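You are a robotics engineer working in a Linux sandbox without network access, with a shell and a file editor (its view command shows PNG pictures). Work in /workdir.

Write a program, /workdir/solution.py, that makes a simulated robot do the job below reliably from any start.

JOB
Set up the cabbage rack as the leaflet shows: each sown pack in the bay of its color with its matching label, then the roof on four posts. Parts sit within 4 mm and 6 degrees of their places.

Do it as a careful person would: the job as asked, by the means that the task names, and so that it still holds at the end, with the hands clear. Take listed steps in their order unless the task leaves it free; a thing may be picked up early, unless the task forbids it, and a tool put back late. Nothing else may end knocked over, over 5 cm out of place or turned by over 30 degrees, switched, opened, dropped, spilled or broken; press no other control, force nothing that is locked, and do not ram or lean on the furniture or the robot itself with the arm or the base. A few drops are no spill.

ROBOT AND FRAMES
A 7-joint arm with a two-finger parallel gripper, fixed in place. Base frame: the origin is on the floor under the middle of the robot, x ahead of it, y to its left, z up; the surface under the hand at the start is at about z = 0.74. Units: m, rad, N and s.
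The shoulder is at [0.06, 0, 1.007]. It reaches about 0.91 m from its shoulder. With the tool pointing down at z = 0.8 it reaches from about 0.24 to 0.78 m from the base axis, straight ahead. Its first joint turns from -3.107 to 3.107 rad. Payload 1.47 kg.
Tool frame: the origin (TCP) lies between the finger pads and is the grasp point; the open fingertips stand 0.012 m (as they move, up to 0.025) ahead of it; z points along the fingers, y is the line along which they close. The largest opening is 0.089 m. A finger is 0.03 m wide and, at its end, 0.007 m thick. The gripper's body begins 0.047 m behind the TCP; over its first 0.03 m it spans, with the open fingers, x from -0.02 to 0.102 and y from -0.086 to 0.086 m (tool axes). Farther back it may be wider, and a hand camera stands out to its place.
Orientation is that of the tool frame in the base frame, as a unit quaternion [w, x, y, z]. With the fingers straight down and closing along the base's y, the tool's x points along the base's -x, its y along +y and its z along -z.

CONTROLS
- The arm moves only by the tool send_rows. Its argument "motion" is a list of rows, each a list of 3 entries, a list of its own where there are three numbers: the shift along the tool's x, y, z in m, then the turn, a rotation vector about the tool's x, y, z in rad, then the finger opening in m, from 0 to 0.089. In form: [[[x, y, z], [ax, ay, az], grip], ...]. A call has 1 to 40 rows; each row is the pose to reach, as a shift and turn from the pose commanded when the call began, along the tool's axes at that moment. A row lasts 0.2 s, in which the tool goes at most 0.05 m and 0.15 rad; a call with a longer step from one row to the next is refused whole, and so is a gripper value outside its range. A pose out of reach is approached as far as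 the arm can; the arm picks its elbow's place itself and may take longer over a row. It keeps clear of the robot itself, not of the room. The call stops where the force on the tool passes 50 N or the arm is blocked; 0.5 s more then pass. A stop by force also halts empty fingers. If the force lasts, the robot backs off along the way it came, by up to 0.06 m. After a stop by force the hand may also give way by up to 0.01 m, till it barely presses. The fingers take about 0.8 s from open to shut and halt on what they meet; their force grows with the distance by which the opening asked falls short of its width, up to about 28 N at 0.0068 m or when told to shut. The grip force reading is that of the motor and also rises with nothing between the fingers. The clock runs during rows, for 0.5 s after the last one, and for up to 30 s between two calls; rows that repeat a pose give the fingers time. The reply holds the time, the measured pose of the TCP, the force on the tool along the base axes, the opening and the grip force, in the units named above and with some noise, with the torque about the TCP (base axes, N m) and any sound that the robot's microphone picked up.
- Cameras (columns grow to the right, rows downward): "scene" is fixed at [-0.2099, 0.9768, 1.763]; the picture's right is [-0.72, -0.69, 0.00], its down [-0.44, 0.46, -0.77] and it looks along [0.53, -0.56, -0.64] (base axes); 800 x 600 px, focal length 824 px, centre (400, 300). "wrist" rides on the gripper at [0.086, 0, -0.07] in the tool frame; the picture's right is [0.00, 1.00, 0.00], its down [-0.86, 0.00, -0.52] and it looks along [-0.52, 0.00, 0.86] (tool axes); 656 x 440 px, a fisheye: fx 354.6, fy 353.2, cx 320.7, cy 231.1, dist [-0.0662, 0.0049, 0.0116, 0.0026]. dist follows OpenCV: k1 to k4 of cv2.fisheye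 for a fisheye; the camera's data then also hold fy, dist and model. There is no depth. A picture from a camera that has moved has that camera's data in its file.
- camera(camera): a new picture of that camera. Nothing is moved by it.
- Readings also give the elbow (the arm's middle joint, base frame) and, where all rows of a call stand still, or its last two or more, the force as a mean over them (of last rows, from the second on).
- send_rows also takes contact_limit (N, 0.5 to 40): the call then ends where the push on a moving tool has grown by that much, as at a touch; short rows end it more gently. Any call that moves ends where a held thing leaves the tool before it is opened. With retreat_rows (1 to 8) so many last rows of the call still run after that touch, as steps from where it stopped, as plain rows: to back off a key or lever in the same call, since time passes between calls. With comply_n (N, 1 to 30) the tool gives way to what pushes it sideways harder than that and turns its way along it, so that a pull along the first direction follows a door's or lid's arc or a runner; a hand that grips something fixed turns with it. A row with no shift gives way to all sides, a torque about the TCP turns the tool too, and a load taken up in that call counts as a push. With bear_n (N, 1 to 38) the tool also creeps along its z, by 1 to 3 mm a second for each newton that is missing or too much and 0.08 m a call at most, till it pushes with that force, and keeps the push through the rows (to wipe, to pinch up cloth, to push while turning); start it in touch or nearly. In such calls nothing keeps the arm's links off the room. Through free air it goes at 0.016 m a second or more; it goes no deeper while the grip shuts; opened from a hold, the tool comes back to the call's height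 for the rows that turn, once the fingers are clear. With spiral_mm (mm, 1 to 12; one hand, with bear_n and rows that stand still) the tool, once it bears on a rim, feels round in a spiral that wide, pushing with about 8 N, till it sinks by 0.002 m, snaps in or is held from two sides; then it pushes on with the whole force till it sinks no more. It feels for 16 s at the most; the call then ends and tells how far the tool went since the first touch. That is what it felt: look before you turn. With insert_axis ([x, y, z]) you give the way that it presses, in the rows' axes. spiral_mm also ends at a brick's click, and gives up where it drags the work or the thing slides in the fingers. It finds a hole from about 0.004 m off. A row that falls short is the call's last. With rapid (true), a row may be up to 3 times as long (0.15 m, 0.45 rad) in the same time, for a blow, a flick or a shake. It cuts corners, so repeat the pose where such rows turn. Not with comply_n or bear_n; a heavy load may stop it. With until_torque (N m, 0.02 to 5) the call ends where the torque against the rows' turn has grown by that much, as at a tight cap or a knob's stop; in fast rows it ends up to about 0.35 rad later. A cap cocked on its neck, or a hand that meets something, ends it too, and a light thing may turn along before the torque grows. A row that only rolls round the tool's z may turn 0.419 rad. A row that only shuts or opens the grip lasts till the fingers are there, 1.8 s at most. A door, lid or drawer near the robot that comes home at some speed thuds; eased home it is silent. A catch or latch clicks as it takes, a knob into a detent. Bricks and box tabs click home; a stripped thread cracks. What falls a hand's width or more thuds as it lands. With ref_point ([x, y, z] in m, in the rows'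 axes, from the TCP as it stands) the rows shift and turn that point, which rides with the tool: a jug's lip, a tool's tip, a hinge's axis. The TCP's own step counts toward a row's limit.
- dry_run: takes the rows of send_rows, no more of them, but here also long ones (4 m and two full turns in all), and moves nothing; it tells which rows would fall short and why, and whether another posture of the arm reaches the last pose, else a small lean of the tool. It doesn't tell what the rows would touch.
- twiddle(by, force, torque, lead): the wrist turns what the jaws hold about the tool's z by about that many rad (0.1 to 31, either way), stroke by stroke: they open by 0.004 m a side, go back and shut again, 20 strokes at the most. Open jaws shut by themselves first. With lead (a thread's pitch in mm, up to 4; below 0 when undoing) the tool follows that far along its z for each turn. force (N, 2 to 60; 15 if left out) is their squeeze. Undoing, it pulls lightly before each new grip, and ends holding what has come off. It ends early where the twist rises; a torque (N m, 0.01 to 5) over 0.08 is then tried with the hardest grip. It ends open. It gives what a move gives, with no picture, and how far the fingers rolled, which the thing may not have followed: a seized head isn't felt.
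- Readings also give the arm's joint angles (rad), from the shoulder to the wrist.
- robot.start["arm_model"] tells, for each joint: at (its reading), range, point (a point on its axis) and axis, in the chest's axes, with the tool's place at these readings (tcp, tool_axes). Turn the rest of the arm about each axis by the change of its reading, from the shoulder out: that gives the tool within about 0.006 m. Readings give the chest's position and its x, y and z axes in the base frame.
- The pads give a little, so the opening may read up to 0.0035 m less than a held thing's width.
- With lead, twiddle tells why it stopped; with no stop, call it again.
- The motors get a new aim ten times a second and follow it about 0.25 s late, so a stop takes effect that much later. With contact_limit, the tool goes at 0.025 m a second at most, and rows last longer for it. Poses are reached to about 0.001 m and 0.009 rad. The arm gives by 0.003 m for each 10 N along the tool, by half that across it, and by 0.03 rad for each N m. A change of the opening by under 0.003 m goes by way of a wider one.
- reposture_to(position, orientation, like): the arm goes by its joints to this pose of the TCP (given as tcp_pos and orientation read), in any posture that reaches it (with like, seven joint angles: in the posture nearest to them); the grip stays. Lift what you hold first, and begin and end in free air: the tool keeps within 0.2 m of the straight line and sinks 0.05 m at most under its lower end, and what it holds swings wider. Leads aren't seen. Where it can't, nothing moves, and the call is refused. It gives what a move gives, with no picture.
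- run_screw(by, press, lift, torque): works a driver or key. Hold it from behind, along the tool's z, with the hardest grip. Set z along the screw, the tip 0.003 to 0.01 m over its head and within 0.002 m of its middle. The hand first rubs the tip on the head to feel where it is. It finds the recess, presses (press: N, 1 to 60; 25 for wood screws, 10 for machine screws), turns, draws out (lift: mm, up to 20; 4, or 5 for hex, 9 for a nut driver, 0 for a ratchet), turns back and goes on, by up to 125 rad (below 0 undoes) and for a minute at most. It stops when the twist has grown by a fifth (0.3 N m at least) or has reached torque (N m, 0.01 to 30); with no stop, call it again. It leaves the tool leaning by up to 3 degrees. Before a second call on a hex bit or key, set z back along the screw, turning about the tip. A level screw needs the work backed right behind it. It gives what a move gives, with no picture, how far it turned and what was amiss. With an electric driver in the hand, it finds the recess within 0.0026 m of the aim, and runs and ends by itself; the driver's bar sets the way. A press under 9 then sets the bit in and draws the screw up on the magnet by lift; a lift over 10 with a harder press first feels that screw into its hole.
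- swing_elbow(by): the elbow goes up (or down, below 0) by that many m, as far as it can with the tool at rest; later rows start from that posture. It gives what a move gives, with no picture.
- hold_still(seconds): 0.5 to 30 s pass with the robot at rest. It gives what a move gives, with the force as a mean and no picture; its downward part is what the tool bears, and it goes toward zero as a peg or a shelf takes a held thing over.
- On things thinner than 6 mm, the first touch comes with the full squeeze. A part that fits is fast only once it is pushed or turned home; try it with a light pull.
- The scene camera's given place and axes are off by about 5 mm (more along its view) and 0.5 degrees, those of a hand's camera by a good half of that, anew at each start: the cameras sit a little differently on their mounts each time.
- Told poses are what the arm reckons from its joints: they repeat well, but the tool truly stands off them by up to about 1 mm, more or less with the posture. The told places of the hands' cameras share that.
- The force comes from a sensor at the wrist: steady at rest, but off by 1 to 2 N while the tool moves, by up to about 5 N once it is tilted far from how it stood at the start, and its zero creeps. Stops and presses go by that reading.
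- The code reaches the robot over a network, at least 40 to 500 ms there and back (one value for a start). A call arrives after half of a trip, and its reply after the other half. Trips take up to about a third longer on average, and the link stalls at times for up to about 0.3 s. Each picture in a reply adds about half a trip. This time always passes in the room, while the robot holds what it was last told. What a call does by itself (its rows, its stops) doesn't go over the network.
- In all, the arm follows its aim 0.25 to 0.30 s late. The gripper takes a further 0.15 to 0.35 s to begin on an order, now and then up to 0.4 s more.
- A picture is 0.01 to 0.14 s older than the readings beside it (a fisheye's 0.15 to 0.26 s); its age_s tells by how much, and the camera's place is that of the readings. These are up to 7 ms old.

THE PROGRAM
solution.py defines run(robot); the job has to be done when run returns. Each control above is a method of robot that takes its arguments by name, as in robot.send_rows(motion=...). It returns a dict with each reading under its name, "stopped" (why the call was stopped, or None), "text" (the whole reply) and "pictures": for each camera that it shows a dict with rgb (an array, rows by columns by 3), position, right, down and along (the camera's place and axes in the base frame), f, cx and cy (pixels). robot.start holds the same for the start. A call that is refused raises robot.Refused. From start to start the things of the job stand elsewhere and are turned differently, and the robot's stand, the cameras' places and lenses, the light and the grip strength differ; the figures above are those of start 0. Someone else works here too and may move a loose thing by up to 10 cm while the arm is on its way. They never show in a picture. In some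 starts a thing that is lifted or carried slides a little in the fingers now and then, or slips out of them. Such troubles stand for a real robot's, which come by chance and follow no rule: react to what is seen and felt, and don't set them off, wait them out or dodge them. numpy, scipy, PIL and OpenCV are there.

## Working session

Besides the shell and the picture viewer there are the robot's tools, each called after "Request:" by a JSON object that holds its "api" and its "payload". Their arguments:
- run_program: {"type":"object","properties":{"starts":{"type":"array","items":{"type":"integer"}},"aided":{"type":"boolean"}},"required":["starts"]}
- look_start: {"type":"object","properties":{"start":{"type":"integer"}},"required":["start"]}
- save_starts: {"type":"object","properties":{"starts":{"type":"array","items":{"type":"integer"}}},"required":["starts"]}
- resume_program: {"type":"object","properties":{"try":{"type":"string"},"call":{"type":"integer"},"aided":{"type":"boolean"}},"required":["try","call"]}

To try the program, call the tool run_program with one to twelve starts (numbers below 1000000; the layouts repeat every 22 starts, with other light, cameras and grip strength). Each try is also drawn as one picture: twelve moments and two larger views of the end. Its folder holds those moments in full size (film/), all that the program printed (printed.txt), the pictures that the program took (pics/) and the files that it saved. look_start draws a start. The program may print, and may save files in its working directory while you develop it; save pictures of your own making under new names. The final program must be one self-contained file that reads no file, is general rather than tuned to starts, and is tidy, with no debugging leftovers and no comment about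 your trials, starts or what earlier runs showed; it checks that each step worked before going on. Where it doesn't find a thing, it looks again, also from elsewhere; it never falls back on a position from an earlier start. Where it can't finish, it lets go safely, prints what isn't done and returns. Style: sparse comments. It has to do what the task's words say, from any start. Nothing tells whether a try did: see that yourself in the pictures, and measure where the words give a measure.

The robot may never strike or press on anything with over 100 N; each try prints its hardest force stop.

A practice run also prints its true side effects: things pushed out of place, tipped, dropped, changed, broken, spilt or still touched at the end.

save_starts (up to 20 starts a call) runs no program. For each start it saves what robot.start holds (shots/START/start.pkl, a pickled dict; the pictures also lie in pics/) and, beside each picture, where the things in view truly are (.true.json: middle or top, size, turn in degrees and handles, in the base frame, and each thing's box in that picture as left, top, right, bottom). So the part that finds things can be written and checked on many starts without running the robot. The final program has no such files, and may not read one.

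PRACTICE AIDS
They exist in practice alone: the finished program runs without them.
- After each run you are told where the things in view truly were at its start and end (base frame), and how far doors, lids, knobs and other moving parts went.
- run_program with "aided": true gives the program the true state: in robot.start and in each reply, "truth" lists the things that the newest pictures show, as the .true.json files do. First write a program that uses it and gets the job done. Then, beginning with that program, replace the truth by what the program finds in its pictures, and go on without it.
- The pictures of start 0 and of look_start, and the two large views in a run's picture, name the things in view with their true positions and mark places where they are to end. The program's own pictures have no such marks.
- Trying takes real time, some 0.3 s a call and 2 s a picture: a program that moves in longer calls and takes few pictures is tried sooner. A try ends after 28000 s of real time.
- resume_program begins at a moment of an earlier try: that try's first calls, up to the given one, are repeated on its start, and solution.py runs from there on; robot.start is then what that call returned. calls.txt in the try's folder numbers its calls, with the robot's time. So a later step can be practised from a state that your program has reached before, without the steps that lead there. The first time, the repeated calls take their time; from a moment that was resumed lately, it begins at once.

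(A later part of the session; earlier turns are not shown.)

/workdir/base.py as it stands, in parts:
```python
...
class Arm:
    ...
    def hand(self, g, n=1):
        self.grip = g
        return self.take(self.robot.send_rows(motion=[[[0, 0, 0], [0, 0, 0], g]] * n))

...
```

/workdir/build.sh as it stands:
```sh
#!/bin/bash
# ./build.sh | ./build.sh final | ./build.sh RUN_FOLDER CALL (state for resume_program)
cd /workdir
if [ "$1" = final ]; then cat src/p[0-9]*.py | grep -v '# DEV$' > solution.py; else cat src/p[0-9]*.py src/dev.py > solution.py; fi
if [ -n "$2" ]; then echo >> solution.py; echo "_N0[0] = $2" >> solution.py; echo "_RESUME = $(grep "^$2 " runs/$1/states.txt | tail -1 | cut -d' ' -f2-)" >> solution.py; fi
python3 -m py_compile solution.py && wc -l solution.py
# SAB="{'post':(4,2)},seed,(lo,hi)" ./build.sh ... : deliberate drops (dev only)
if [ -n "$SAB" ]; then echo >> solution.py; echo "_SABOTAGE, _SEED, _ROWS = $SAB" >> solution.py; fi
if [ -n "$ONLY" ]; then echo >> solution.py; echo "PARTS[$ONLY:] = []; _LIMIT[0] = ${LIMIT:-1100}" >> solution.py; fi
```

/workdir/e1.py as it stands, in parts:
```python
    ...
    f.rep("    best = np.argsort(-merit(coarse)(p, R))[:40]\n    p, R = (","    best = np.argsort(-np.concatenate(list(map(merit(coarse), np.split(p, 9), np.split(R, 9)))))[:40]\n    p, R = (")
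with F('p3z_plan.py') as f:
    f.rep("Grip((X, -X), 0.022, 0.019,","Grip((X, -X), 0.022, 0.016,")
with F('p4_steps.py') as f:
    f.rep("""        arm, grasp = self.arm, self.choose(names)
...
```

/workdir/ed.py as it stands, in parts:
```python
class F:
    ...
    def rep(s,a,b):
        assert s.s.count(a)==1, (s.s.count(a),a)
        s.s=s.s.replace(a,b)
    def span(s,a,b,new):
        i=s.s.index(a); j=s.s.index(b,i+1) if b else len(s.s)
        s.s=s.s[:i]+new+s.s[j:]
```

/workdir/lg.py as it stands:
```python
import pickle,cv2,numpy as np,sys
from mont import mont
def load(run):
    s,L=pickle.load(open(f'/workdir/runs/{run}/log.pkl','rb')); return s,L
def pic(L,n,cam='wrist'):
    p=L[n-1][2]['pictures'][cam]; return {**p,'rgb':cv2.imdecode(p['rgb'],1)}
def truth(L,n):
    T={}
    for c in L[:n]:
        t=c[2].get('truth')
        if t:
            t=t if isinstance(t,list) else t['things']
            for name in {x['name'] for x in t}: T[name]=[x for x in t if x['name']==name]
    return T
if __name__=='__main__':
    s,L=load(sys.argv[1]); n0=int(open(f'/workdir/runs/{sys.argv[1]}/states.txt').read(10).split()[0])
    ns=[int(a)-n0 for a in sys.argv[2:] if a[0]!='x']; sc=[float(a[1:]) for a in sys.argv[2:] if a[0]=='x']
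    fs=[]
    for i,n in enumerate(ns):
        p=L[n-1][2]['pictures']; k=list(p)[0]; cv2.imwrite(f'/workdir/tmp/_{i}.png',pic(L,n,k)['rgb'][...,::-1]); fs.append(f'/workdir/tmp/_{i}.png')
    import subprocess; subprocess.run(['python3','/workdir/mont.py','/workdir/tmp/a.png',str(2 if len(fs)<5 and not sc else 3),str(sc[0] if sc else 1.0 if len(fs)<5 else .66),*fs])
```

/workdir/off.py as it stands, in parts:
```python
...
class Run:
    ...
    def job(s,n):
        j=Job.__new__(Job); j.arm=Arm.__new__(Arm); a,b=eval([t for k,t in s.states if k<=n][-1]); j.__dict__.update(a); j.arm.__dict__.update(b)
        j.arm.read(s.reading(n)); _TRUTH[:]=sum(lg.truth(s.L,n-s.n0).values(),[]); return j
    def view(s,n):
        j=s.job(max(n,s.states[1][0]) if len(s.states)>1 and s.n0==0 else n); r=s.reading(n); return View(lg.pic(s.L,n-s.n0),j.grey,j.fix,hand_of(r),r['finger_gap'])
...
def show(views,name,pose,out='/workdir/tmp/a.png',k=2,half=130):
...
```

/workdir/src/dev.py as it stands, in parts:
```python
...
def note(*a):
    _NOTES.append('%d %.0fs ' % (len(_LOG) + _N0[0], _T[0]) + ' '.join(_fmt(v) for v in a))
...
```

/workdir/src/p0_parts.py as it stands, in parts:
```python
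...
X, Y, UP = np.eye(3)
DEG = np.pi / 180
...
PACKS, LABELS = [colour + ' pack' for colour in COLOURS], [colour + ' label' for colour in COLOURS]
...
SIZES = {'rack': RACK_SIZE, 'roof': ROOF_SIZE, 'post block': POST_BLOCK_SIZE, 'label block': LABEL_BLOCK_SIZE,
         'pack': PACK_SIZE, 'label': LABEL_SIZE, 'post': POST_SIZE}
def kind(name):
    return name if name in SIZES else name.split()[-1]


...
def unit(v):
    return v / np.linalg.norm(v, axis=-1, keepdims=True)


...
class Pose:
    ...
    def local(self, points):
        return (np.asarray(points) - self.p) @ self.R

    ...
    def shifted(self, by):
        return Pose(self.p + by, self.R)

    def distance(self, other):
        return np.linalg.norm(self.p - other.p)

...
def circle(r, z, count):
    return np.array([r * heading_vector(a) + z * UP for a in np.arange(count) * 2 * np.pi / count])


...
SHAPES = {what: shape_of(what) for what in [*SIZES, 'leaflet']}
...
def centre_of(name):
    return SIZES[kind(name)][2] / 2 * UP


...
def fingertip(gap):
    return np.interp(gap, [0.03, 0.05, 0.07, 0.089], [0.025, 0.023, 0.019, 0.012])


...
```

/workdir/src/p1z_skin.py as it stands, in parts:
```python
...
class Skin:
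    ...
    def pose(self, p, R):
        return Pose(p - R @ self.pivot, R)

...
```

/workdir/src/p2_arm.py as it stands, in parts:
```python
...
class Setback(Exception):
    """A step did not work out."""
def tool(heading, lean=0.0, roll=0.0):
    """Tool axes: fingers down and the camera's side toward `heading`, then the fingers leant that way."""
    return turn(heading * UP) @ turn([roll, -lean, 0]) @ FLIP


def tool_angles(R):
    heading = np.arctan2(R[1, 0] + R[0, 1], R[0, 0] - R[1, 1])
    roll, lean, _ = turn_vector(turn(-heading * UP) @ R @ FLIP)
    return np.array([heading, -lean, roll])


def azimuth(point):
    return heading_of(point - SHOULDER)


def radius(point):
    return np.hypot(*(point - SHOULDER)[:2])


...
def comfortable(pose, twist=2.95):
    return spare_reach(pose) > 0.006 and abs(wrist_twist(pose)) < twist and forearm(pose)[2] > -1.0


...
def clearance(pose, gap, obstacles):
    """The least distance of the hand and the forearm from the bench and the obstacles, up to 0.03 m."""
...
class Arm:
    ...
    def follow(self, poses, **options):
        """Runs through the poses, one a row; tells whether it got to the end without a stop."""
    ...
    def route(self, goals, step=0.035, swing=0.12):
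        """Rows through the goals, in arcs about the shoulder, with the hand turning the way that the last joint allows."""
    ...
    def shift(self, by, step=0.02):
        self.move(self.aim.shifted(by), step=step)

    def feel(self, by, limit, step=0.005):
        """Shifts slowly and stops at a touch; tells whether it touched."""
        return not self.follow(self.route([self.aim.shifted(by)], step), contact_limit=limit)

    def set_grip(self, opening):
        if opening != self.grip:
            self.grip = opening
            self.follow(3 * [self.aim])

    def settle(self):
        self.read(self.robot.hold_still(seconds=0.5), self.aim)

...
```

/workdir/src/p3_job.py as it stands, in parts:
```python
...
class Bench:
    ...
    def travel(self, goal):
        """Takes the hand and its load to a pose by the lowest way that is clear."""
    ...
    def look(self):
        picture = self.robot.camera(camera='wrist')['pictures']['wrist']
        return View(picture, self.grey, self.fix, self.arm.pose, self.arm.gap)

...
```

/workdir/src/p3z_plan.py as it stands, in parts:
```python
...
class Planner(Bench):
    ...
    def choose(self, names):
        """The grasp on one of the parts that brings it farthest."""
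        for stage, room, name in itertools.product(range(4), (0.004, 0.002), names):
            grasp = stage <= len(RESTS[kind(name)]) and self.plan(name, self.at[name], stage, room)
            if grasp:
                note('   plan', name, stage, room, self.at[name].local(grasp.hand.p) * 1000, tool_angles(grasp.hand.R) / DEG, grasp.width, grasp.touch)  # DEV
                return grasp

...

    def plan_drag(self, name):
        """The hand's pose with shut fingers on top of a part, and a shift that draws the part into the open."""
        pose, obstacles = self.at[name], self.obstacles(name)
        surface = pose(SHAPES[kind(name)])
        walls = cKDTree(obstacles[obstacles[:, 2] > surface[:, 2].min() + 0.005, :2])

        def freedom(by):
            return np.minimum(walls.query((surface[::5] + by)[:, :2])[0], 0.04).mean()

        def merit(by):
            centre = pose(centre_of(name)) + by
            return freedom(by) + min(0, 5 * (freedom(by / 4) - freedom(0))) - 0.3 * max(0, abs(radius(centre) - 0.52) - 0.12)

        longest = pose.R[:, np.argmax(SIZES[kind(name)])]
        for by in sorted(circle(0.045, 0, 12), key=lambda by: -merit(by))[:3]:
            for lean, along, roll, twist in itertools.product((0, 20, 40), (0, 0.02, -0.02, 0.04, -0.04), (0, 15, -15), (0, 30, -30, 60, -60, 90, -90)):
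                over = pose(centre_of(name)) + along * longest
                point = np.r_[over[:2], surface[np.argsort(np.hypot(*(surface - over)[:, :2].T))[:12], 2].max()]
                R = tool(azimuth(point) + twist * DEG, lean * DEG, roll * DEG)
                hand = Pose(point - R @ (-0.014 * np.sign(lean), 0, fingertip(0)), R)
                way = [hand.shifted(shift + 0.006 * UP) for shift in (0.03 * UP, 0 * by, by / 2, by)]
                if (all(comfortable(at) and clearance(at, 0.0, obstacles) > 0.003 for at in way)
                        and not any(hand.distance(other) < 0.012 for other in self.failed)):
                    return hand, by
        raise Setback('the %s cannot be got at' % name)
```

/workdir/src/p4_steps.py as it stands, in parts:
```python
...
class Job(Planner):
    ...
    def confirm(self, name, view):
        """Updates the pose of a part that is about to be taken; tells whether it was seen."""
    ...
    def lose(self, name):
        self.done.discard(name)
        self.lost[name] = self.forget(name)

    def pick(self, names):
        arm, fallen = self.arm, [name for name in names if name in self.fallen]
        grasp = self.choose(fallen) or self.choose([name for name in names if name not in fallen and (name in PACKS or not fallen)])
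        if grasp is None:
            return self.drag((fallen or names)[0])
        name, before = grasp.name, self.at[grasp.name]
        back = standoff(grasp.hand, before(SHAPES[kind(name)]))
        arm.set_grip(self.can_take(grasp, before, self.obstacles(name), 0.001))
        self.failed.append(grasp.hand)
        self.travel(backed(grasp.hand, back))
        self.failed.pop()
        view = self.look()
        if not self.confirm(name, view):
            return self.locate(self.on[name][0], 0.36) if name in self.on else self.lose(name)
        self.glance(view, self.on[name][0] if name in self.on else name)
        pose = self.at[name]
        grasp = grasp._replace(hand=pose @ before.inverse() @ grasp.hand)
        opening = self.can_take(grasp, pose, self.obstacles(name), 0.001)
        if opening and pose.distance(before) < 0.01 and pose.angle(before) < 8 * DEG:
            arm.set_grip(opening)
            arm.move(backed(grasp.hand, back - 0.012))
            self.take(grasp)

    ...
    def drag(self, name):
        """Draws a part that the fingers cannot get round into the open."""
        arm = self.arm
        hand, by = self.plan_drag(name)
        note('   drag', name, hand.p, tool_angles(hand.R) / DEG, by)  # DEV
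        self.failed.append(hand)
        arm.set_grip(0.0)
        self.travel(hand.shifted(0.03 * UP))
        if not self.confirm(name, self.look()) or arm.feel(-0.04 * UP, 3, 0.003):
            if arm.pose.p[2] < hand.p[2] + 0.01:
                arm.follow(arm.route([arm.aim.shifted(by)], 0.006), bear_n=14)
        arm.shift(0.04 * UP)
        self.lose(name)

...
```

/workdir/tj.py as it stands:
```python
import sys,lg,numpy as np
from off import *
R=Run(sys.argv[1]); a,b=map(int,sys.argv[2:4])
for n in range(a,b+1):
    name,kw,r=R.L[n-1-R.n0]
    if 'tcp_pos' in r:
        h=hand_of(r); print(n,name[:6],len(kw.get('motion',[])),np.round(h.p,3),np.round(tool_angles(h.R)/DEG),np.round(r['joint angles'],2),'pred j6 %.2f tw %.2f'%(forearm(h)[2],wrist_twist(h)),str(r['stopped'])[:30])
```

Request:
{"api": "resume_program", "payload": {"try": "023_start0", "call": 181, "aided": true}}

```text
start 0: the program ran to its end; ended at 560 s after 97 calls; force stops 0; side effects: none; picture: runs/024_start0/film.png
truly, at the start (base frame, m): rack base middle [0.547, 0.089, 0.76], turned -95.0 degrees; green cell pack middle [0.6, 0.431, 0.769], turned 80.0 degrees; green stake label middle [0.403, -0.245, 0.796], turned -119.0 degrees; red cell pack middle [0.388, 0.521, 0.769], turned 84.0 degrees; red stake label middle [0.45, -0.161, 0.796], turned -119.0 degrees; yellow cell pack middle [0.659, 0.564, 0.769], turned 53.0 degrees; yellow stake label middle [0.387, -0.273, 0.796], turned -119.0 degrees; blue cell pack middle [0.582, 0.323, 0.769], turned -81.0 degrees; blue stake label middle [0.432, -0.187, 0.796], turned -119.0 degrees; purple cell pack middle [0.427, 0.364, 0.769], turned 177.0 degrees; purple stake label middle [0.416, -0.215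, 0.796], turned -119.0 degrees; roof post middle [0.624, -0.166, 0.849], turned -68.0 degrees; roof post middle [0.642, -0.21, 0.849], turned -68.0 degrees; roof post middle [0.66, -0.255, 0.849], turned -68.0 degrees; roof post middle [0.678, -0.299, 0.849], turned -68.0 degrees; rack roof middle [0.347, 0.103, 0.757], turned -90.0 degrees
truly, at the end (base frame, m): rack base middle [0.547, 0.089, 0.76], turned -95.0 degrees; green cell pack middle [0.559, 0.204, 0.779], turned -95.0 degrees; green stake label middle [0.403, -0.245, 0.796], turned -119.0 degrees; red cell pack middle [0.553, 0.146, 0.779], turned -95.0 degrees; red stake label middle [0.45, -0.161, 0.796], turned -119.0 degrees; yellow cell pack middle [0.574, 0.53, 0.757], turned 58.0 degrees; yellow stake label middle [0.387, -0.273, 0.796], turned -119.0 degrees; blue cell pack middle [0.542, 0.031, 0.779], turned -95.0 degrees; blue stake label middle [0.432, -0.187, 0.796], turned -119.0 degrees; purple cell pack middle [0.537, -0.027, 0.779], turned -96.0 degrees; purple stake label middle [0.416, -0.215, 0.796], turned -119.0 degrees; roof post middle [0.624, -0.166, 0.849], turned -68.0 degrees; roof post middle [0.642, -0.21, 0.849], turned -68.0 degrees; roof post middle [0.66, -0.255, 0.849], turned -68.0 degrees; roof post middle [0.678, -0.299, 0.849], turned -68.0 degrees; rack roof middle [0.347, 0.103, 0.757], turned -90.0 degrees
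Not done: yellow pack (the arm was stopped on its way).
```

```bash
cd /workdir && grep -E "plan|gripped|SETBACK|LOST|hunted|drag|CRASH|free|tight|cpu|reposture|lowered|STOP" runs/024_start0/notes.txt | cut -c1-200
```

```text
181 0s    drag yellow pack [0.675 0.585 0.804] [43.5 40 -0] [-0.039 -0.0225 0]
186 380s    STOP None [0.656 0.579 0.802] [0.637 0.562 0.803] [-0.4 -2.1 16.4] 0 [0.78 1.15 -0.016 1.06 -0.005 0.192 0.024]
187 382s    STOP None [0.652 0.577 0.819] [0.656 0.579 0.842] [-1.4 -1.1 -1.4] 0 [0.782 1.1 -0.014 1.09 -0.009 0.258 0.026]
187 382s SETBACK the arm was stopped on its way
190 385s    drag yellow pack [0.693 0.573 0.804] [42.2 40 0] [-0.039 -0.0225 0]
202 403s    hunted yellow pack 0.908 [0.659 0.582 0.757] [0.993 0 0.12] T[0.0 1.0 0.4 y-0.3 t83]
202 403s    drag yellow pack [0.655 0.578 0.804] [44.2 40 0] [-0.039 -0.0225 0]
207 417s    STOP None [0.638 0.573 0.802] [0.617 0.556 0.803] [3.5 0.1 14.9] 0 [0.773 1.08 0.005 1.21 -0.084 0.124 0.082]
208 419s    STOP None [0.631 0.57 0.82] [0.638 0.573 0.842] [-1.5 -1.4 -1.4] 0 [0.771 1.01 0.016 1.24 -0.082 0.192 0.077]
208 419s SETBACK the arm was stopped on its way
211 422s    drag yellow pack [0.672 0.568 0.804] [42.9 40 0] [-0.039 -0.0225 0]
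215 431s    STOP None [0.654 0.564 0.806] [0.634 0.546 0.807] [3.1 1.3 14.9] 0 [0.747 1.09 0.012 1.18 -0.075 0.138 0.077]
216 433s    STOP None [0.649 0.561 0.824] [0.654 0.564 0.846] [-1.5 -1.1 -1.7] 0 [0.745 1.03 0.021 1.2 -0.075 0.209 0.073]
216 433s SETBACK the arm was stopped on its way
219 436s    drag yellow pack [0.643 0.574 0.803] [-15.5 40 15] [-0.039 -0.0225 0]
231 459s    hunted yellow pack 0.856 [0.62 0.574 0.757] [0.993 -0 0.12] T[0.5 2.8 0.4 y-0.3 t83]
231 459s    drag yellow pack [0.626 0.568 0.803] [15.7 20 15] [-0.0225 -0.039 0]
236 474s    STOP None [0.615 0.545 0.8] [0.604 0.53 0.802] [1.2 3.3 16.4] 0 [0.815 1 -0.073 1.18 0.25 0.504 0.325]
237 476s    STOP None [0.611 0.539 0.819] [0.615 0.545 0.84] [-0.8 -0.9 -1.1] 0 [0.822 0.958 -0.087 1.19 0.236 0.576 0.342]
237 476s SETBACK the arm was stopped on its way
240 479s    drag yellow pack [0.616 0.582 0.803] [75.7 20 -15] [-0.0225 -0.039 0]
252 502s    hunted yellow pack 0.859 [0.611 0.559 0.757] [-0.993 0 0.12] T[-0.9 1.6 0.4 y0.2 t83]
252 502s    drag yellow pack [0.607 0.554 0.8] [-44.6 0 15] [-0.0225 -0.039 0]
257 521s    STOP None [0.592 0.525 0.794] [0.584 0.516 0.799] [1.1 2.1 13.1] 0 [0.941 1.01 -0.271 1.14 0.333 0.749 1.39]
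258 523s    STOP None [0.589 0.52 0.818] [0.592 0.525 0.834] [-0.8 -0.9 -0.8] 0 [0.946 0.965 -0.284 1.13 0.314 0.822 1.4]
258 523s SETBACK the arm was stopped on its way
261 526s    drag yellow pack [0.589 0.564 0.8] [-43.2 0 15] [-0.0225 -0.039 0]
265 536s    STOP None [0.574 0.534 0.794] [0.567 0.525 0.802] [0.8 2.5 10.6] 0 [0.965 0.977 -0.257 1.18 0.316 0.73 1.4]
266 538s    STOP None [0.572 0.53 0.821] [0.574 0.534 0.834] [-0.8 -0.8 -0.7] 0 [0.972 0.935 -0.271 1.17 0.295 0.805 1.42]
266 538s SETBACK the arm was stopped on its way
269 540s    drag yellow pack [0.607 0.54 0.8] [-15.1 -0 15] [-0.039 -0.0225 0]
273 551s    STOP None [0.575 0.526 0.798] [0.568 0.518 0.8] [3.6 1.6 14] 0 [0.827 0.953 -0.094 1.18 0.29 0.763 0.857]
274 553s    STOP None [0.57 0.523 0.821] [0.575 0.526 0.838] [-0.7 -0.6 -1] 0 [0.826 0.922 -0.098 1.16 0.279 0.85 0.874]
274 553s SETBACK the arm was stopped on its way
278 560s cpu 20.8
```

```bash
cd /workdir && python3 - <<'E'
from off import *
R=Run('024_start0')
for n in (185,186,187,188,235,236,237):
    name,kw,r=R.L[n-1-R.n0]
    if 'tcp_pos' in r: print(n,name,len(kw.get('motion',[])),np.round(kw['motion'][-1][0],4) if 'motion' in kw else '',r['t'],r['tcp_pos'],r['ft_force'],[l for l in r['text'].split('\n') if not l.startswith(('t:','tcp','orient','ft_','torque','finger','gripper','joint','elbow','chest','truth'))][:3])
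E
```

```text
185 send_rows 14 [-0.0257 -0.      0.0306] 377.9 [0.6757, 0.5848, 0.8029] [-2.0, -1.6, -0.9] ["stopped in row 14: the force on the tool changed by as much as was asked; the commanded pose now lies on the row's line, as far along as the tool got"]
186 send_rows 8 [-0.0335 -0.0106 -0.0281] 380.4 [0.6565, 0.5788, 0.802] [-0.4, -2.1, 16.4] []
187 send_rows 5 [ 0.0268  0.0001 -0.0297] 382.1 [0.6516, 0.5768, 0.8193] [-1.4, -1.1, -1.4] ['mean force: [-1.49, -1.26, -1.37]']
188 hold_still 0  383.4 [0.6517, 0.5767, 0.8192] [-1.4, -1.3, -1.2] ['mean force: [-1.38, -1.27, -1.32]']
235 send_rows 14 [-0.0135  0.0101  0.0363] 471.6 [0.6262, 0.5686, 0.8025] [-1.1, -1.0, -0.6] ["stopped in row 14: the force on the tool changed by as much as was asked; the commanded pose now lies on the row's line, as far along as the tool got"]
236 send_rows 8 [-0.0289  0.029  -0.0188] 474.0 [0.6145, 0.5446, 0.8004] [1.2, 3.3, 16.4] []
237 send_rows 5 [ 0.0145 -0.0109 -0.0357] 475.8 [0.6108, 0.5391, 0.8191] [-0.8, -0.9, -1.1] ['mean force: [-1.07, -0.9, -1.02]']
```

```bash
cd /workdir && python3 - <<'E'
from ed import F
with F('p3z_plan.py') as f:
    f.span("        def merit(by):\n            centre = pose(centre_of(name)) + by","                R = tool(azimuth(point) + twist * DEG, lean * DEG, roll * DEG)\n","""        def merit(by):
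            hemmed = min(0, *(freedom(share * by) - min(freedom(0), 0.03) for share in (0.25, 0.5, 0.75)))
            remote = max(0, abs(radius(centre + by) - 0.52) - 0.12)
            return freedom(by) + 5 * hemmed - 0.3 * remote - 0.08 * np.linalg.norm(by)

        shifts = sorted([*circle(0.045, 0, 12), *circle(0.11, 0, 12)], key=lambda by: -merit(by))[:3]
        if name in PACKS and 15 * DEG < pose.tilt < 70 * DEG and abs(pose.R[2, 0]) > abs(pose.R[2, 1]):
            shifts.insert(0, -0.04 * unit(pose.R[:, 2] * (1, 1, 0)))
        lengthwise = (surface - centre) @ pose.R[:, np.argmax(SIZES[kind(name)])]
        for by in shifts:
            for lean, along, roll, twist in itertools.product((0, 20, 40), (0, 0.02, -0.02, 0.04, -0.04), (0, 15, -15), (0, 30, -30, 60, -60, 90, -90)):
                section = surface[abs(lengthwise - along) < 0.005]
                top = section[:, 2].max()
                point = np.r_[section[section[:, 2] > top - 0.004, :2].mean(axis=0), top]
""")
    f.rep("""        surface = pose(SHAPES[kind(name)])
        walls =""","""        surface, centre = pose(SHAPES[kind(name)]), pose(centre_of(name))
        walls =""")
with F('p4_steps.py') as f:
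    f.rep("""        grasp = self.choose(fallen) or self.choose([name for name in names if name not in fallen and (name in PACKS or not fallen)])
""","""        # Taking other packs first makes room for a fallen one, unless that is in their way.
        urgent = any(name not in PACKS or (abs(self.at['rack'].local(self.at[name].p)[:2]) < (0.25, 0.14)).all() for name in fallen)
        grasp = self.choose(fallen) or self.choose([name for name in names if name not in fallen and not urgent])
""")
    f.span("        if not self.confirm(name, self.look()) or arm.feel(-0.04 * UP, 3, 0.003):","        self.lose(name)\n\n    # ---- the part in the hand","""        before = self.at[name]
        if (self.confirm(name, self.look()) and self.at[name].distance(before) < 0.01
                and arm.feel(-0.04 * UP, 3, 0.003) and arm.pose.p[2] < hand.p[2] + 0.01):
            arm.follow(4 * [arm.aim] + arm.route([arm.aim.shifted(by)], 0.006), bear_n=12, insert_axis=(-UP @ arm.aim.R).tolist())
            self.at[name] = self.at[name].shifted(by)
            arm.follow(arm.route([arm.aim.shifted(0.03 * UP)], 0.01))
            arm.settle()
        arm.shift(0.03 * UP)
""")
E
sed -n '/def plan_drag/,$p' src/p3z_plan.py | tail -14; sed -n '/def drag/,/part in the hand/p' src/p4_steps.py; cat ed.py | head -20
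```

```text
        lengthwise = (surface - centre) @ pose.R[:, np.argmax(SIZES[kind(name)])]
        for by in shifts:
            for lean, along, roll, twist in itertools.product((0, 20, 40), (0, 0.02, -0.02, 0.04, -0.04), (0, 15, -15), (0, 30, -30, 60, -60, 90, -90)):
                section = surface[abs(lengthwise - along) < 0.005]
                top = section[:, 2].max()
                point = np.r_[section[section[:, 2] > top - 0.004, :2].mean(axis=0), top]
                R = tool(azimuth(point) + twist * DEG, lean * DEG, roll * DEG)
                hand = Pose(point - R @ (-0.014 * np.sign(lean), 0, fingertip(0)), R)
                way = [hand.shifted(shift + 0.006 * UP) for shift in (0.03 * UP, 0 * by, by / 2, by)]
                if (all(comfortable(at) and clearance(at, 0.0, obstacles) > 0.003 for at in way)
                        and not any(hand.distance(other) < 0.012 for other in self.failed)):
                    return hand, by
        raise Setback('the %s cannot be got at' % name)

    def drag(self, name):
        """Draws a part that the fingers cannot get round into the open."""
        arm = self.arm
        hand, by = self.plan_drag(name)
        note('   drag', name, hand.p, tool_angles(hand.R) / DEG, by)  # DEV
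        self.failed.append(hand)
        arm.set_grip(0.0)
        self.travel(hand.shifted(0.03 * UP))
        before = self.at[name]
        if (self.confirm(name, self.look()) and self.at[name].distance(before) < 0.01
                and arm.feel(-0.04 * UP, 3, 0.003) and arm.pose.p[2] < hand.p[2] + 0.01):
            arm.follow(4 * [arm.aim] + arm.route([arm.aim.shifted(by)], 0.006), bear_n=12, insert_axis=(-UP @ arm.aim.R).tolist())
            self.at[name] = self.at[name].shifted(by)
            arm.follow(arm.route([arm.aim.shifted(0.03 * UP)], 0.01))
            arm.settle()
        arm.shift(0.03 * UP)
        self.lose(name)

    # ---- the part in the hand
class F:
    def __init__(s,p): s.p='/workdir/src/'+p; s.s=open(s.p).read()
    def __enter__(s): return s
    def __exit__(s,*a):
        if a[0] is None: open(s.p,'w').write(s.s)
    def rep(s,a,b):
        assert s.s.count(a)==1, (s.s.count(a),a)
        s.s=s.s.replace(a,b)
    def span(s,a,b,new):
        i=s.s.index(a); j=s.s.index(b,i+1) if b else len(s.s)
        s.s=s.s[:i]+new+s.s[j:]
```

```bash
cd /workdir && ONLY=5 LIMIT=420 ./build.sh 023_start5 58
```

```text
2109 solution.py
```

Request:
{"api": "resume_program", "payload": {"try": "023_start5", "call": 58, "aided": true}}

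```text
start 5: the program ran to its end; ended at 364 s after 102 calls; force stops 0; side effects: none; picture: runs/025_start5/film.png
truly, at the start (base frame, m): rack base middle [0.559, 0.045, 0.76], turned -94.0 degrees; green cell pack middle [0.66, 0.446, 0.769], turned 123.0 degrees; green stake label middle [0.468, -0.314, 0.796], turned -98.0 degrees; red cell pack middle [0.409, 0.274, 0.769], turned -87.0 degrees; red stake label middle [0.482, -0.219, 0.796], turned -98.0 degrees; yellow cell pack middle [0.46, 0.549, 0.769], turned -103.0 degrees; yellow stake label middle [0.463, -0.346, 0.796], turned -98.0 degrees; blue cell pack middle [0.581, 0.312, 0.769], turned -78.0 degrees; blue stake label middle [0.474, -0.251, 0.796], turned -98.0 degrees; purple cell pack middle [0.42, 0.422, 0.769], turned -126.0 degrees; purple stake label middle [0.47, -0.282, 0.796], turned -98.0 degrees; roof post middle [0.665, -0.214, 0.849], turned -95.0 degrees; roof post middle [0.66, -0.262, 0.849], turned -95.0 degrees; roof post middle [0.656, -0.309, 0.849], turned -95.0 degrees; roof post middle [0.652, -0.357, 0.849], turned -95.0 degrees; rack roof middle [0.337, 0.013, 0.757], turned -95.0 degrees
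truly, at the end (base frame, m): rack base middle [0.559, 0.045, 0.76], turned -94.0 degrees; green cell pack middle [0.66, 0.446, 0.769], turned 123.0 degrees; green stake label middle [0.468, -0.314, 0.796], turned -98.0 degrees; red cell pack middle [0.562, 0.103, 0.779], turned -95.0 degrees; red stake label middle [0.482, -0.219, 0.796], turned -98.0 degrees; yellow cell pack middle [0.46, 0.549, 0.769], turned -103.0 degrees; yellow stake label middle [0.463, -0.346, 0.796], turned -98.0 degrees; blue cell pack middle [0.581, 0.312, 0.769], turned -78.0 degrees; blue stake label middle [0.474, -0.251, 0.796], turned -98.0 degrees; purple cell pack middle [0.559, 0.038, 0.793], turned -94.0 degrees; purple stake label middle [0.47, -0.282, 0.796], turned -98.0 degrees; roof post middle [0.665, -0.214, 0.849], turned -95.0 degrees; roof post middle [0.66, -0.262, 0.849], turned -95.0 degrees; roof post middle [0.656, -0.309, 0.849], turned -95.0 degrees; roof post middle [0.652, -0.357, 0.849], turned -95.0 degrees; rack roof middle [0.337, 0.013, 0.757], turned -95.0 degrees
Not done: green pack, yellow pack, blue pack, purple pack (the purple pack cannot be got at).
```

```bash
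cd /workdir && grep -E "plan|gripped|SETBACK|LOST|hunted|drag|CRASH|free|tight|cpu|reposture|lowered|STOP" runs/025_start5/notes.txt | cut -c1-170 | head -24
```

```text
58 0s    drag purple pack [0.555 0.0279 0.852] [3.22 -0 0] [0.0027 0.0399 -0]
63 130s    STOP None [0.558 0.0685 0.824] [0.559 0.0679 0.852] [0 0 0] 0 [0.365 0.314 -0.236 2.09 0.103 0.744 0.007]
75 148s    hunted purple pack 0.815 [0.557 0.0393 0.794] [-0.847 -0.0042 0.532] T[-0.4 1.3 0.6 y-0.5 t55]!tilt58
75 148s    drag purple pack [0.576 0.0248 0.852] [2.76 -0 0] [0.0028 0.0399 -0]
80 168s    STOP None [0.579 0.0645 0.827] [0.579 0.0646 0.85] [0.2 -0.2 0] 0 [0.239 0.358 -0.122 2.01 0.063 0.775 0.028]
92 187s    hunted purple pack 0.823 [0.557 0.0394 0.793] [-0.85 -0.0315 0.526] T[-0.5 1.4 -0.4 y-3.1 t55]!tilt58
92 187s    drag purple pack [0.537 0.028 0.851] [3.35 -0 0] [0.0021 0.0399 -0]
97 206s    STOP None [0.54 0.0681 0.827] [0.541 0.0683 0.85] [0.3 0.1 0.1] 0 [0.127 0.25 0.014 2.16 -0.005 0.728 0.084]
109 225s    hunted purple pack 0.823 [0.559 0.0396 0.792] [-0.856 -0.0237 0.516] T[-0.4 1.6 -0.6 y-2.6 t55]!tilt59
109 225s    drag purple pack [0.597 0.0234 0.85] [2.49 -0 0] [0.0025 0.0399 -0]
114 244s    STOP None [0.6 0.064 0.826] [0.6 0.0634 0.85] [0.3 0 0.4] 0 [0.005 0.421 0.122 1.92 -0.066 0.812 0.117]
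126 262s    hunted purple pack 0.812 [0.559 0.0397 0.793] [-0.854 0.0472 0.518] T[0.1 1.7 -0.3 y4.0 t55]!tilt59
126 262s    drag purple pack [0.518 0.0297 0.849] [3.72 -0 0] [0.0042 0.0398 -0]
131 282s    STOP None [0.522 0.0693 0.827] [0.521 0.0697 0.848] [0.2 0 0.4] 0 [-0.101 0.209 0.251 2.23 -0.075 0.714 0.134]
143 300s    hunted purple pack 0.817 [0.559 0.0394 0.793] [-0.851 0.0228 0.525] T[0.4 1.4 -0.3 y1.3 t55]!tilt58
143 300s SETBACK the purple pack cannot be got at
146 312s SETBACK the purple pack cannot be got at
149 322s SETBACK the purple pack cannot be got at
152 333s SETBACK the purple pack cannot be got at
155 343s SETBACK the purple pack cannot be got at
157 352s SETBACK the purple pack cannot be got at
160 363s cpu 85.3
```

```bash
cd /workdir && python3 - <<'E'
from off import *
R=Run('025_start5')
for n in (62,63,64):
    name,kw,r=R.L[n-1-R.n0]
    if 'tcp_pos' in r: print(n,name,len(kw.get('motion',[])),r['t'],r['tcp_pos'],r['ft_force'],[l for l in r['text'].split('\n') if not l.startswith(('t:','tcp','orient','ft_','torque','finger','gripper','joint','elbow','chest','truth'))][:3])
j=R.job(75); show([R.view(n) for n in (71,73,75)],'purple pack',j.at['purple pack'],k=2,half=110)
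E
```

```text
62 send_rows 14 127.4 [0.5559, 0.028, 0.8515] [0.2, -0.1, 0.1] ["stopped in row 13: the force on the tool changed by as much as was asked; the commanded pose now lies on the row's line, as far along as the tool got"]
63 send_rows 11 130.4 [0.5578, 0.0685, 0.8235] [0.0, 0.0, 0.0] []
64 send_rows 4 132.1 [0.5582, 0.068, 0.8544] [0.0, -0.1, -0.1] []
```

View /workdir/tmp/a.png

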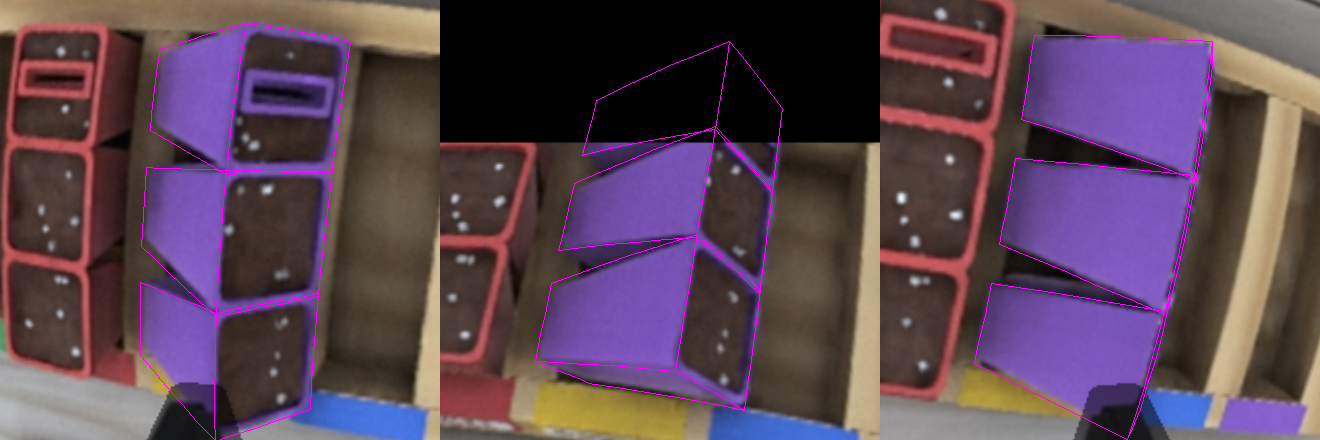

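```bash
cd /workdir && python3 - <<'E'
from ed import F
with F('p3z_plan.py') as f:
    f.span("    def plan_drag(self, name):",None,'''    def ways_out(self, name):
        """Shifts that would bring a part into the open, best first; a pack that leans in a bay is to be righted."""
        pose, obstacles = self.at[name], self.obstacles(name)
        surface = pose(SHAPES[kind(name)])
        walls = cKDTree(obstacles[obstacles[:, 2] > surface[:, 2].min() + 0.005, :2])

        def freedom(by):
            return np.minimum(walls.query((surface[::5] + by)[:, :2])[0], 0.04).mean()

        def merit(by):
            hemmed = min(0, *(freedom(share * by) - min(freedom(0), 0.03) for share in (0.25, 0.5, 0.75)))
            remote = max(0, abs(radius(pose(centre_of(name)) + by) - 0.52) - 0.12)
            return freedom(by) + 5 * hemmed - 0.3 * remote - 0.08 * np.linalg.norm(by)

        leaning = name in PACKS and 15 * DEG < pose.tilt < 70 * DEG and abs(pose.R[2, 0]) > abs(pose.R[2, 1])
        righting = [-0.04 * unit(pose.R[:, 2] * (1, 1, 0))] if leaning else []
        return righting + sorted([*circle(0.045, 0, 12), *circle(0.11, 0, 12)], key=lambda by: -merit(by))[:4]

    def plan_nudge(self, name):
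        """The hand's pose with shut fingers behind a part or else on top of it, whether it is on top, and the shift."""
        pose, obstacles = self.at[name], self.obstacles(name)
        surface = pose(SHAPES[kind(name)])
        lengthwise = (surface - pose(centre_of(name))) @ pose.R[:, np.argmax(SIZES[kind(name)])]
        for by, depth, along in itertools.product(self.ways_out(name), (0.03, 0.011, 0), (0, 0.02, -0.02, 0.04, -0.04)):
            section = surface[abs(lengthwise - along) < 0.005]
            top = section[:, 2].max()
            point = np.r_[section[section[:, 2] > top - 0.004, :2].mean(axis=0), top - depth]
            if depth and point[2] < section[:, 2].min() + 0.004:
                continue
            for lean, roll, twist in itertools.product((0, 20, 40), (0, 15, -15), (0, 30, -30, 60, -60, 90, -90)):
                R = tool(azimuth(point) + twist * DEG, lean * DEG, roll * DEG)
                hands = (Pose(point - R @ (-0.014 * np.sign(lean), 0, fingertip(0)) - back * unit(by), R) for back in span(0, 0.1, 0.006))
                hand = next((hand for hand in hands if not depth or min(
                    clearance(hand.shifted(up * UP), 0.0, surface) for up in (0.001, 0.015)) > 0.004), None)
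                if hand and not any(hand.distance(other) < 0.012 for other in self.failed):
                    way = (hand.shifted(shift + 0.006 * (not depth) * UP) for shift in (0 * by, by / 2, by, 0.04 * UP))
                    if all(comfortable(at) and clearance(at, 0.0, obstacles) > 0.003 for at in way):
                        return hand, not depth, by
        raise Setback('the %s cannot be got at' % name)


''')
with F('p4_steps.py') as f:
    f.span("    def drag(self, name):","    # ---- the part in the hand",'''    def nudge(self, name):
        """Pushes or draws a part that the fingers cannot get round into the open."""
        arm, before = self.arm, self.at[name]
        hand, on_top, by = self.plan_nudge(name)
        note('   nudge', name, hand.p, tool_angles(hand.R) / DEG, on_top, by)  # DEV
        self.failed.append(hand)
        arm.set_grip(0.0)
        self.travel(hand.shifted(0.04 * UP))
        if self.confirm(name, self.look()) and self.at[name].distance(before) < 0.01:
            touched = arm.feel(-(0.04 + 0.01 * on_top) * UP, 3, 0.003)
            if touched == on_top and arm.pose.p[2] < hand.p[2] + 0.01:
                self.at[name] = self.at[name].shifted(by)
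                if on_top:
                    arm.follow(4 * [arm.aim] + arm.route([arm.aim.shifted(by)], 0.006), bear_n=12, insert_axis=(-UP @ arm.aim.R).tolist())
                else:
                    arm.feel(by + 0.006 * unit(by), 7, 0.004)
                arm.follow(arm.route([arm.aim.shifted(0.025 * UP - 0.008 * unit(by))], 0.008))
                arm.settle()
            arm.shift(0.03 * UP)
        self.lose(name)

''')
    f.rep("return self.drag(","return self.nudge(")
E
ONLY=5 LIMIT=300 ./build.sh 023_start5 58
```

```text
2122 solution.py
```

Request:
{"api": "resume_program", "payload": {"try": "023_start5", "call": 58, "aided": true}}

```text
start 5: the program ran to its end; ended at 321 s after 92 calls; force stops 0; side effects: none; picture: runs/026_start5/film.png
truly, at the start (base frame, m): rack base middle [0.559, 0.045, 0.76], turned -94.0 degrees; green cell pack middle [0.66, 0.446, 0.769], turned 123.0 degrees; green stake label middle [0.468, -0.314, 0.796], turned -98.0 degrees; red cell pack middle [0.409, 0.274, 0.769], turned -87.0 degrees; red stake label middle [0.482, -0.219, 0.796], turned -98.0 degrees; yellow cell pack middle [0.46, 0.549, 0.769], turned -103.0 degrees; yellow stake label middle [0.463, -0.346, 0.796], turned -98.0 degrees; blue cell pack middle [0.581, 0.312, 0.769], turned -78.0 degrees; blue stake label middle [0.474, -0.251, 0.796], turned -98.0 degrees; purple cell pack middle [0.42, 0.422, 0.769], turned -126.0 degrees; purple stake label middle [0.47, -0.282, 0.796], turned -98.0 degrees; roof post middle [0.665, -0.214, 0.849], turned -95.0 degrees; roof post middle [0.66, -0.262, 0.849], turned -95.0 degrees; roof post middle [0.656, -0.309, 0.849], turned -95.0 degrees; roof post middle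 [0.652, -0.357, 0.849], turned -95.0 degrees; rack roof middle [0.337, 0.013, 0.757], turned -95.0 degrees
truly, at the end (base frame, m): rack base middle [0.563, 0.053, 0.76], turned -94.0 degrees; green cell pack middle [0.66, 0.446, 0.769], turned 123.0 degrees; green stake label middle [0.468, -0.314, 0.796], turned -98.0 degrees; red cell pack middle [0.565, 0.111, 0.779], turned -94.0 degrees; red stake label middle [0.482, -0.219, 0.796], turned -98.0 degrees; yellow cell pack middle [0.46, 0.549, 0.769], turned -103.0 degrees; yellow stake label middle [0.463, -0.346, 0.796], turned -98.0 degrees; blue cell pack middle [0.581, 0.312, 0.769], turned -78.0 degrees; blue stake label middle [0.474, -0.251, 0.796], turned -98.0 degrees; purple cell pack middle [0.563, 0.046, 0.793], turned -94.0 degrees; purple stake label middle [0.47, -0.282, 0.796], turned -98.0 degrees; roof post middle [0.665, -0.214, 0.849], turned -95.0 degrees; roof post middle [0.66, -0.262, 0.849], turned -95.0 degrees; roof post middle [0.656, -0.309, 0.849], turned -95.0 degrees; roof post middle [0.652, -0.357, 0.849], turned -95.0 degrees; rack roof middle [0.337, 0.013, 0.757], turned -95.0 degrees
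CRASH _Late('out of time')
```

```bash
cd /workdir && grep -E "plan|gripped|SETBACK|LOST|hunted|nudge|CRASH|free|tight|cpu|reposture|STOP" runs/026_start5/notes.txt | cut -c1-150 | head -16
```

```text
58 0s    nudge purple pack [0.553 -0.0073 0.822] [3.22 -0 0] False [0.0027 0.0399 -0]
75 148s    hunted purple pack 0.823 [0.558 0.0401 0.792] [-0.859 -0.0047 0.511] T[0.3 2.1 -1.4 y-0.7 t55]!tilt59
75 148s    nudge purple pack [0.558 -0.0192 0.819] [33.1 -0 15] False [0.0028 0.0399 -0]
92 186s    hunted purple pack 0.816 [0.56 0.0414 0.792] [-0.851 0.0011 0.525] T[0.1 1.4 -1.1 y0.0 t55]!tilt58
92 186s    nudge purple pack [0.549 -0.0296 0.822] [3.22 40 -15] False [0.0029 0.0399 -0]
102 216s    reposture [0.131 0.112 -0.145 1.42 0.014 1.61 -0.009]
111 230s    hunted purple pack 0.821 [0.559 0.0421 0.793] [-0.857 -0.0268 0.515] T[-0.7 1.1 -0.3 y-2.8 t55]!tilt59
111 230s    nudge purple pack [0.565 -0.0065 0.823] [-56.7 20 -15] False [0.0023 0.0399 -0]
128 270s    hunted purple pack 0.821 [0.56 0.0437 0.792] [-0.856 -0.0136 0.517] T[0.4 1.7 -0.7 y-1.7 t55]!tilt59
128 270s    nudge purple pack [0.576 -0.0121 0.82] [33.2 -0 0] False [0.0027 0.0399 -0]
145 308s    hunted purple pack 0.832 [0.565 0.0486 0.79] [-0.862 0.0415 0.506] T[1.5 2.6 -2.8 y4.4 t55]!tilt60
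145 308s    nudge purple pack [0.559 0.0069 0.817] [4.05 0 -15] False [0.0035 0.0398 -0]
148 320s CRASH _Late('out of time') [('pick', 1608), ('nudge', 1683), ('feel', 991), ('follow', 956), ('call', 2084), ('_late', 2102)]
150 320s cpu 48.8
```

```bash
cd /workdir && python3 - <<'E'
from ed import F
with F('p3z_plan.py') as f:
    f.rep('''"""Shifts that would bring a part into the open, best first; a pack that leans in a bay is to be righted."""''','''"""Shifts that would bring a part into the open, best first, each with how far under its top to push it."""''')
    f.span("        leaning = name in PACKS and 15 * DEG","    def plan_nudge","""        shifts = sorted([*circle(0.045, 0, 12), *circle(0.11, 0, 12)], key=lambda by: -merit(by))[:4]
        wedged = name in PACKS and 25 * DEG < pose.tilt < 70 * DEG and abs(pose.R[2, 0]) > abs(pose.R[2, 1])
        return wedged * [(0.028 * unit(pose.R[:, 2] * (1, 1, 0)), 0)] + list(itertools.product(shifts, (0.03, 0.011, 0)))

""")
    f.rep("for by, depth, along in itertools.product(self.ways_out(name), (0.03, 0.011, 0), (0, 0.02, -0.02, 0.04, -0.04)):","for (by, depth), along in itertools.product(self.ways_out(name), (0, 0.02, -0.02, 0.04, -0.04)):")
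E
ONLY=5 LIMIT=200 ./build.sh 023_start5 58
```

```text
2122 solution.py
```

Request:
{"api": "resume_program", "payload": {"try": "023_start5", "call": 58, "aided": true}}

```text
start 5: the program ran to its end; ended at 120 s after 2 calls; force stops 0; side effects: none; picture: runs/027_start5/film.png
truly, at the start (base frame, m): rack base middle [0.559, 0.045, 0.76], turned -94.0 degrees; green cell pack middle [0.66, 0.446, 0.769], turned 123.0 degrees; green stake label middle [0.468, -0.314, 0.796], turned -98.0 degrees; red cell pack middle [0.409, 0.274, 0.769], turned -87.0 degrees; red stake label middle [0.482, -0.219, 0.796], turned -98.0 degrees; yellow cell pack middle [0.46, 0.549, 0.769], turned -103.0 degrees; yellow stake label middle [0.463, -0.346, 0.796], turned -98.0 degrees; blue cell pack middle [0.581, 0.312, 0.769], turned -78.0 degrees; blue stake label middle [0.474, -0.251, 0.796], turned -98.0 degrees; purple cell pack middle [0.42, 0.422, 0.769], turned -126.0 degrees; purple stake label middle [0.47, -0.282, 0.796], turned -98.0 degrees; roof post middle [0.665, -0.214, 0.849], turned -95.0 degrees; roof post middle [0.66, -0.262, 0.849], turned -95.0 degrees; roof post middle [0.656, -0.309, 0.849], turned -95.0 degrees; roof post middle [0.652, -0.357, 0.849], turned -95.0 degrees; rack roof middle [0.337, 0.013, 0.757], turned -95.0 degrees
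truly, at the end (base frame, m): rack base middle [0.559, 0.045, 0.76], turned -94.0 degrees; green cell pack middle [0.66, 0.446, 0.769], turned 123.0 degrees; green stake label middle [0.468, -0.314, 0.796], turned -98.0 degrees; red cell pack middle [0.562, 0.103, 0.779], turned -95.0 degrees; red stake label middle [0.482, -0.219, 0.796], turned -98.0 degrees; yellow cell pack middle [0.46, 0.549, 0.769], turned -103.0 degrees; yellow stake label middle [0.463, -0.346, 0.796], turned -98.0 degrees; blue cell pack middle [0.581, 0.312, 0.769], turned -78.0 degrees; blue stake label middle [0.474, -0.251, 0.796], turned -98.0 degrees; purple cell pack middle [0.556, 0.038, 0.793], turned -94.0 degrees; purple stake label middle [0.47, -0.282, 0.796], turned -98.0 degrees; roof post middle [0.665, -0.214, 0.849], turned -95.0 degrees; roof post middle [0.66, -0.262, 0.849], turned -95.0 degrees; roof post middle [0.656, -0.309, 0.849], turned -95.0 degrees; roof post middle [0.652, -0.357, 0.849], turned -95.0 degrees; rack roof middle [0.337, 0.013, 0.757], turned -95.0 degrees
CRASH TypeError("can't multiply sequence by non-int of type 'numpy.bool'")
```

```bash
cd /workdir && grep -E "plan|gripped|SETBACK|LOST|hunted|nudge|CRASH|free|tight|cpu|reposture|STOP" runs/027_start5/notes.txt | cut -c1-150 | head -16
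```

```text
58 0s CRASH TypeError("can't multiply sequence by non-int of type 'numpy.bool'") [('pick', 1608), ('nudge', 1677), ('plan_nudge', 1553), ('ways_out', 
60 0s cpu 5.05
```

```bash
cd /workdir && python3 - <<'E'
from ed import F
with F('p3z_plan.py') as f:
    f.span("        wedged = name in PACKS and 25 * DEG","    def plan_nudge","""        ways = list(itertools.product(shifts, (0.03, 0.011, 0)))
        if name in PACKS and 25 * DEG < pose.tilt < 70 * DEG and abs(pose.R[2, 0]) > abs(pose.R[2, 1]):
            # A pack that is wedged in a bay comes out over the wall that it leans on.
            ways.insert(0, (0.028 * unit(pose.R[:, 2] * (1, 1, 0)), 0))
        return ways

""")
E
ONLY=5 LIMIT=200 ./build.sh 023_start5 58; python3 -c "
from off import *
j=Run('023_start5').job(58); print(j.plan_nudge('purple pack')[1:])"
```

```text
2125 solution.py
(True, array([-0.00188106, -0.02793674,  0.        ]))
```

Request:
{"api": "resume_program", "payload": {"try": "023_start5", "call": 58, "aided": true}}

```text
start 5: the program ran to its end; ended at 267 s after 75 calls; force stops 0; side effects: none; picture: runs/028_start5/film.png
truly, at the start (base frame, m): rack base middle [0.559, 0.045, 0.76], turned -94.0 degrees; green cell pack middle [0.66, 0.446, 0.769], turned 123.0 degrees; green stake label middle [0.468, -0.314, 0.796], turned -98.0 degrees; red cell pack middle [0.409, 0.274, 0.769], turned -87.0 degrees; red stake label middle [0.482, -0.219, 0.796], turned -98.0 degrees; yellow cell pack middle [0.46, 0.549, 0.769], turned -103.0 degrees; yellow stake label middle [0.463, -0.346, 0.796], turned -98.0 degrees; blue cell pack middle [0.581, 0.312, 0.769], turned -78.0 degrees; blue stake label middle [0.474, -0.251, 0.796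], turned -98.0 degrees; purple cell pack middle [0.42, 0.422, 0.769], turned -126.0 degrees; purple stake label middle [0.47, -0.282, 0.796], turned -98.0 degrees; roof post middle [0.665, -0.214, 0.849], turned -95.0 degrees; roof post middle [0.66, -0.262, 0.849], turned -95.0 degrees; roof post middle [0.656, -0.309, 0.849], turned -95.0 degrees; roof post middle [0.652, -0.357, 0.849], turned -95.0 degrees; rack roof middle [0.337, 0.013, 0.757], turned -95.0 degrees
truly, at the end (base frame, m): rack base middle [0.559, 0.045, 0.76], turned -94.0 degrees; green cell pack middle [0.66, 0.446, 0.769], turned 123.0 degrees; green stake label middle [0.468, -0.314, 0.796], turned -98.0 degrees; red cell pack middle [0.562, 0.103, 0.779], turned -95.0 degrees; red stake label middle [0.482, -0.219, 0.796], turned -98.0 degrees; yellow cell pack middle [0.46, 0.549, 0.769], turned -103.0 degrees; blue cell pack middle [0.581, 0.312, 0.769], turned -78.0 degrees; blue stake label middle [0.474, -0.251, 0.796], turned -98.0 degrees; purple cell pack middle [0.55, -0.071, 0.779], turned -94.0 degrees; purple stake label middle [0.47, -0.282, 0.796], turned -98.0 degrees; roof post middle [0.665, -0.214, 0.849], turned -95.0 degrees; roof post middle [0.66, -0.262, 0.849], turned -95.0 degrees; rack roof middle [0.337, 0.013, 0.757], turned -95.0 degrees; leaflet middle [0.798, 0.122, 0.873], turned -80.0 degrees
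CRASH _Late('out of time')
```

```bash
cd /workdir && grep -E "plan|gripped|SETBACK|LOST|hunted|nudge|CRASH|free|tight|cpu|reposture|STOP" runs/028_start5/notes.txt | cut -c1-150 | head -16
```

```text
58 0s    nudge purple pack [0.555 0.0279 0.852] [3.22 -0 0] True [-0.0019 -0.0279 0]
63 131s    STOP None [0.557 0.0024 0.846] [0.554 0.0001 0.851] [-0.1 1.8 14.1] 0 [0.279 0.258 -0.286 2.1 0.106 0.791 -0.134]
64 132s    STOP None [0.554 0.0081 0.862] [0.558 0.0104 0.871] [-0.1 0 -0.2] 0 [0.291 0.223 -0.286 2.09 0.084 0.838 -0.105]
75 148s    hunted purple pack 0.9 [0.553 0.0207 0.797] [-0.993 -0 0.12] T[0.4 0.7 0.4 y-1.0 t83]
75 148s    plan purple pack 2 0.004 [-13.9 -27 29.9] [1.8 43.8 -7.6] 0.058 False
81 163s    gripped purple pack 0.058 [0 -0.2 0.3] [0.0575 -0.212 0.823]
83 165s    free place 2 0.03 True 15 [0.414 0.281 0.795]
91 182s    plan purple pack 1 0.004 [-0 -8.65 53] [-36.3 -36 0] 0.042 False
97 198s    gripped purple pack 0.0415 [0.4 -0.2 0.2] [0.555 -0.0174 -0.0421]
99 200s    free place 1 0.03 True 0 [0.412 0.296 0.74]
109 226s    reposture [0.649 0.11 0.052 1.42 -0.005 1.61 0.007]
109 226s    plan purple pack 0 0.004 [0 0 56.8] [39.9 0 -0] 0.042 False
116 237s    gripped purple pack 0.0415 [0.4 -0.1 0.5] [-0.459 0.511 0.2]
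128 259s    plan blue pack 0 0.004 [0 0 56.8] [11.6 -0 0] 0.042 False
131 265s CRASH _Late('out of time') [('pick', 1627), ('move', 983), ('follow', 956), ('call', 2087), ('_late', 2105)]
133 265s cpu 11.5
```

```bash
cd /workdir && ONLY=5 LIMIT=120 ./build.sh 023_start2 74
```

```text
2125 solution.py
```

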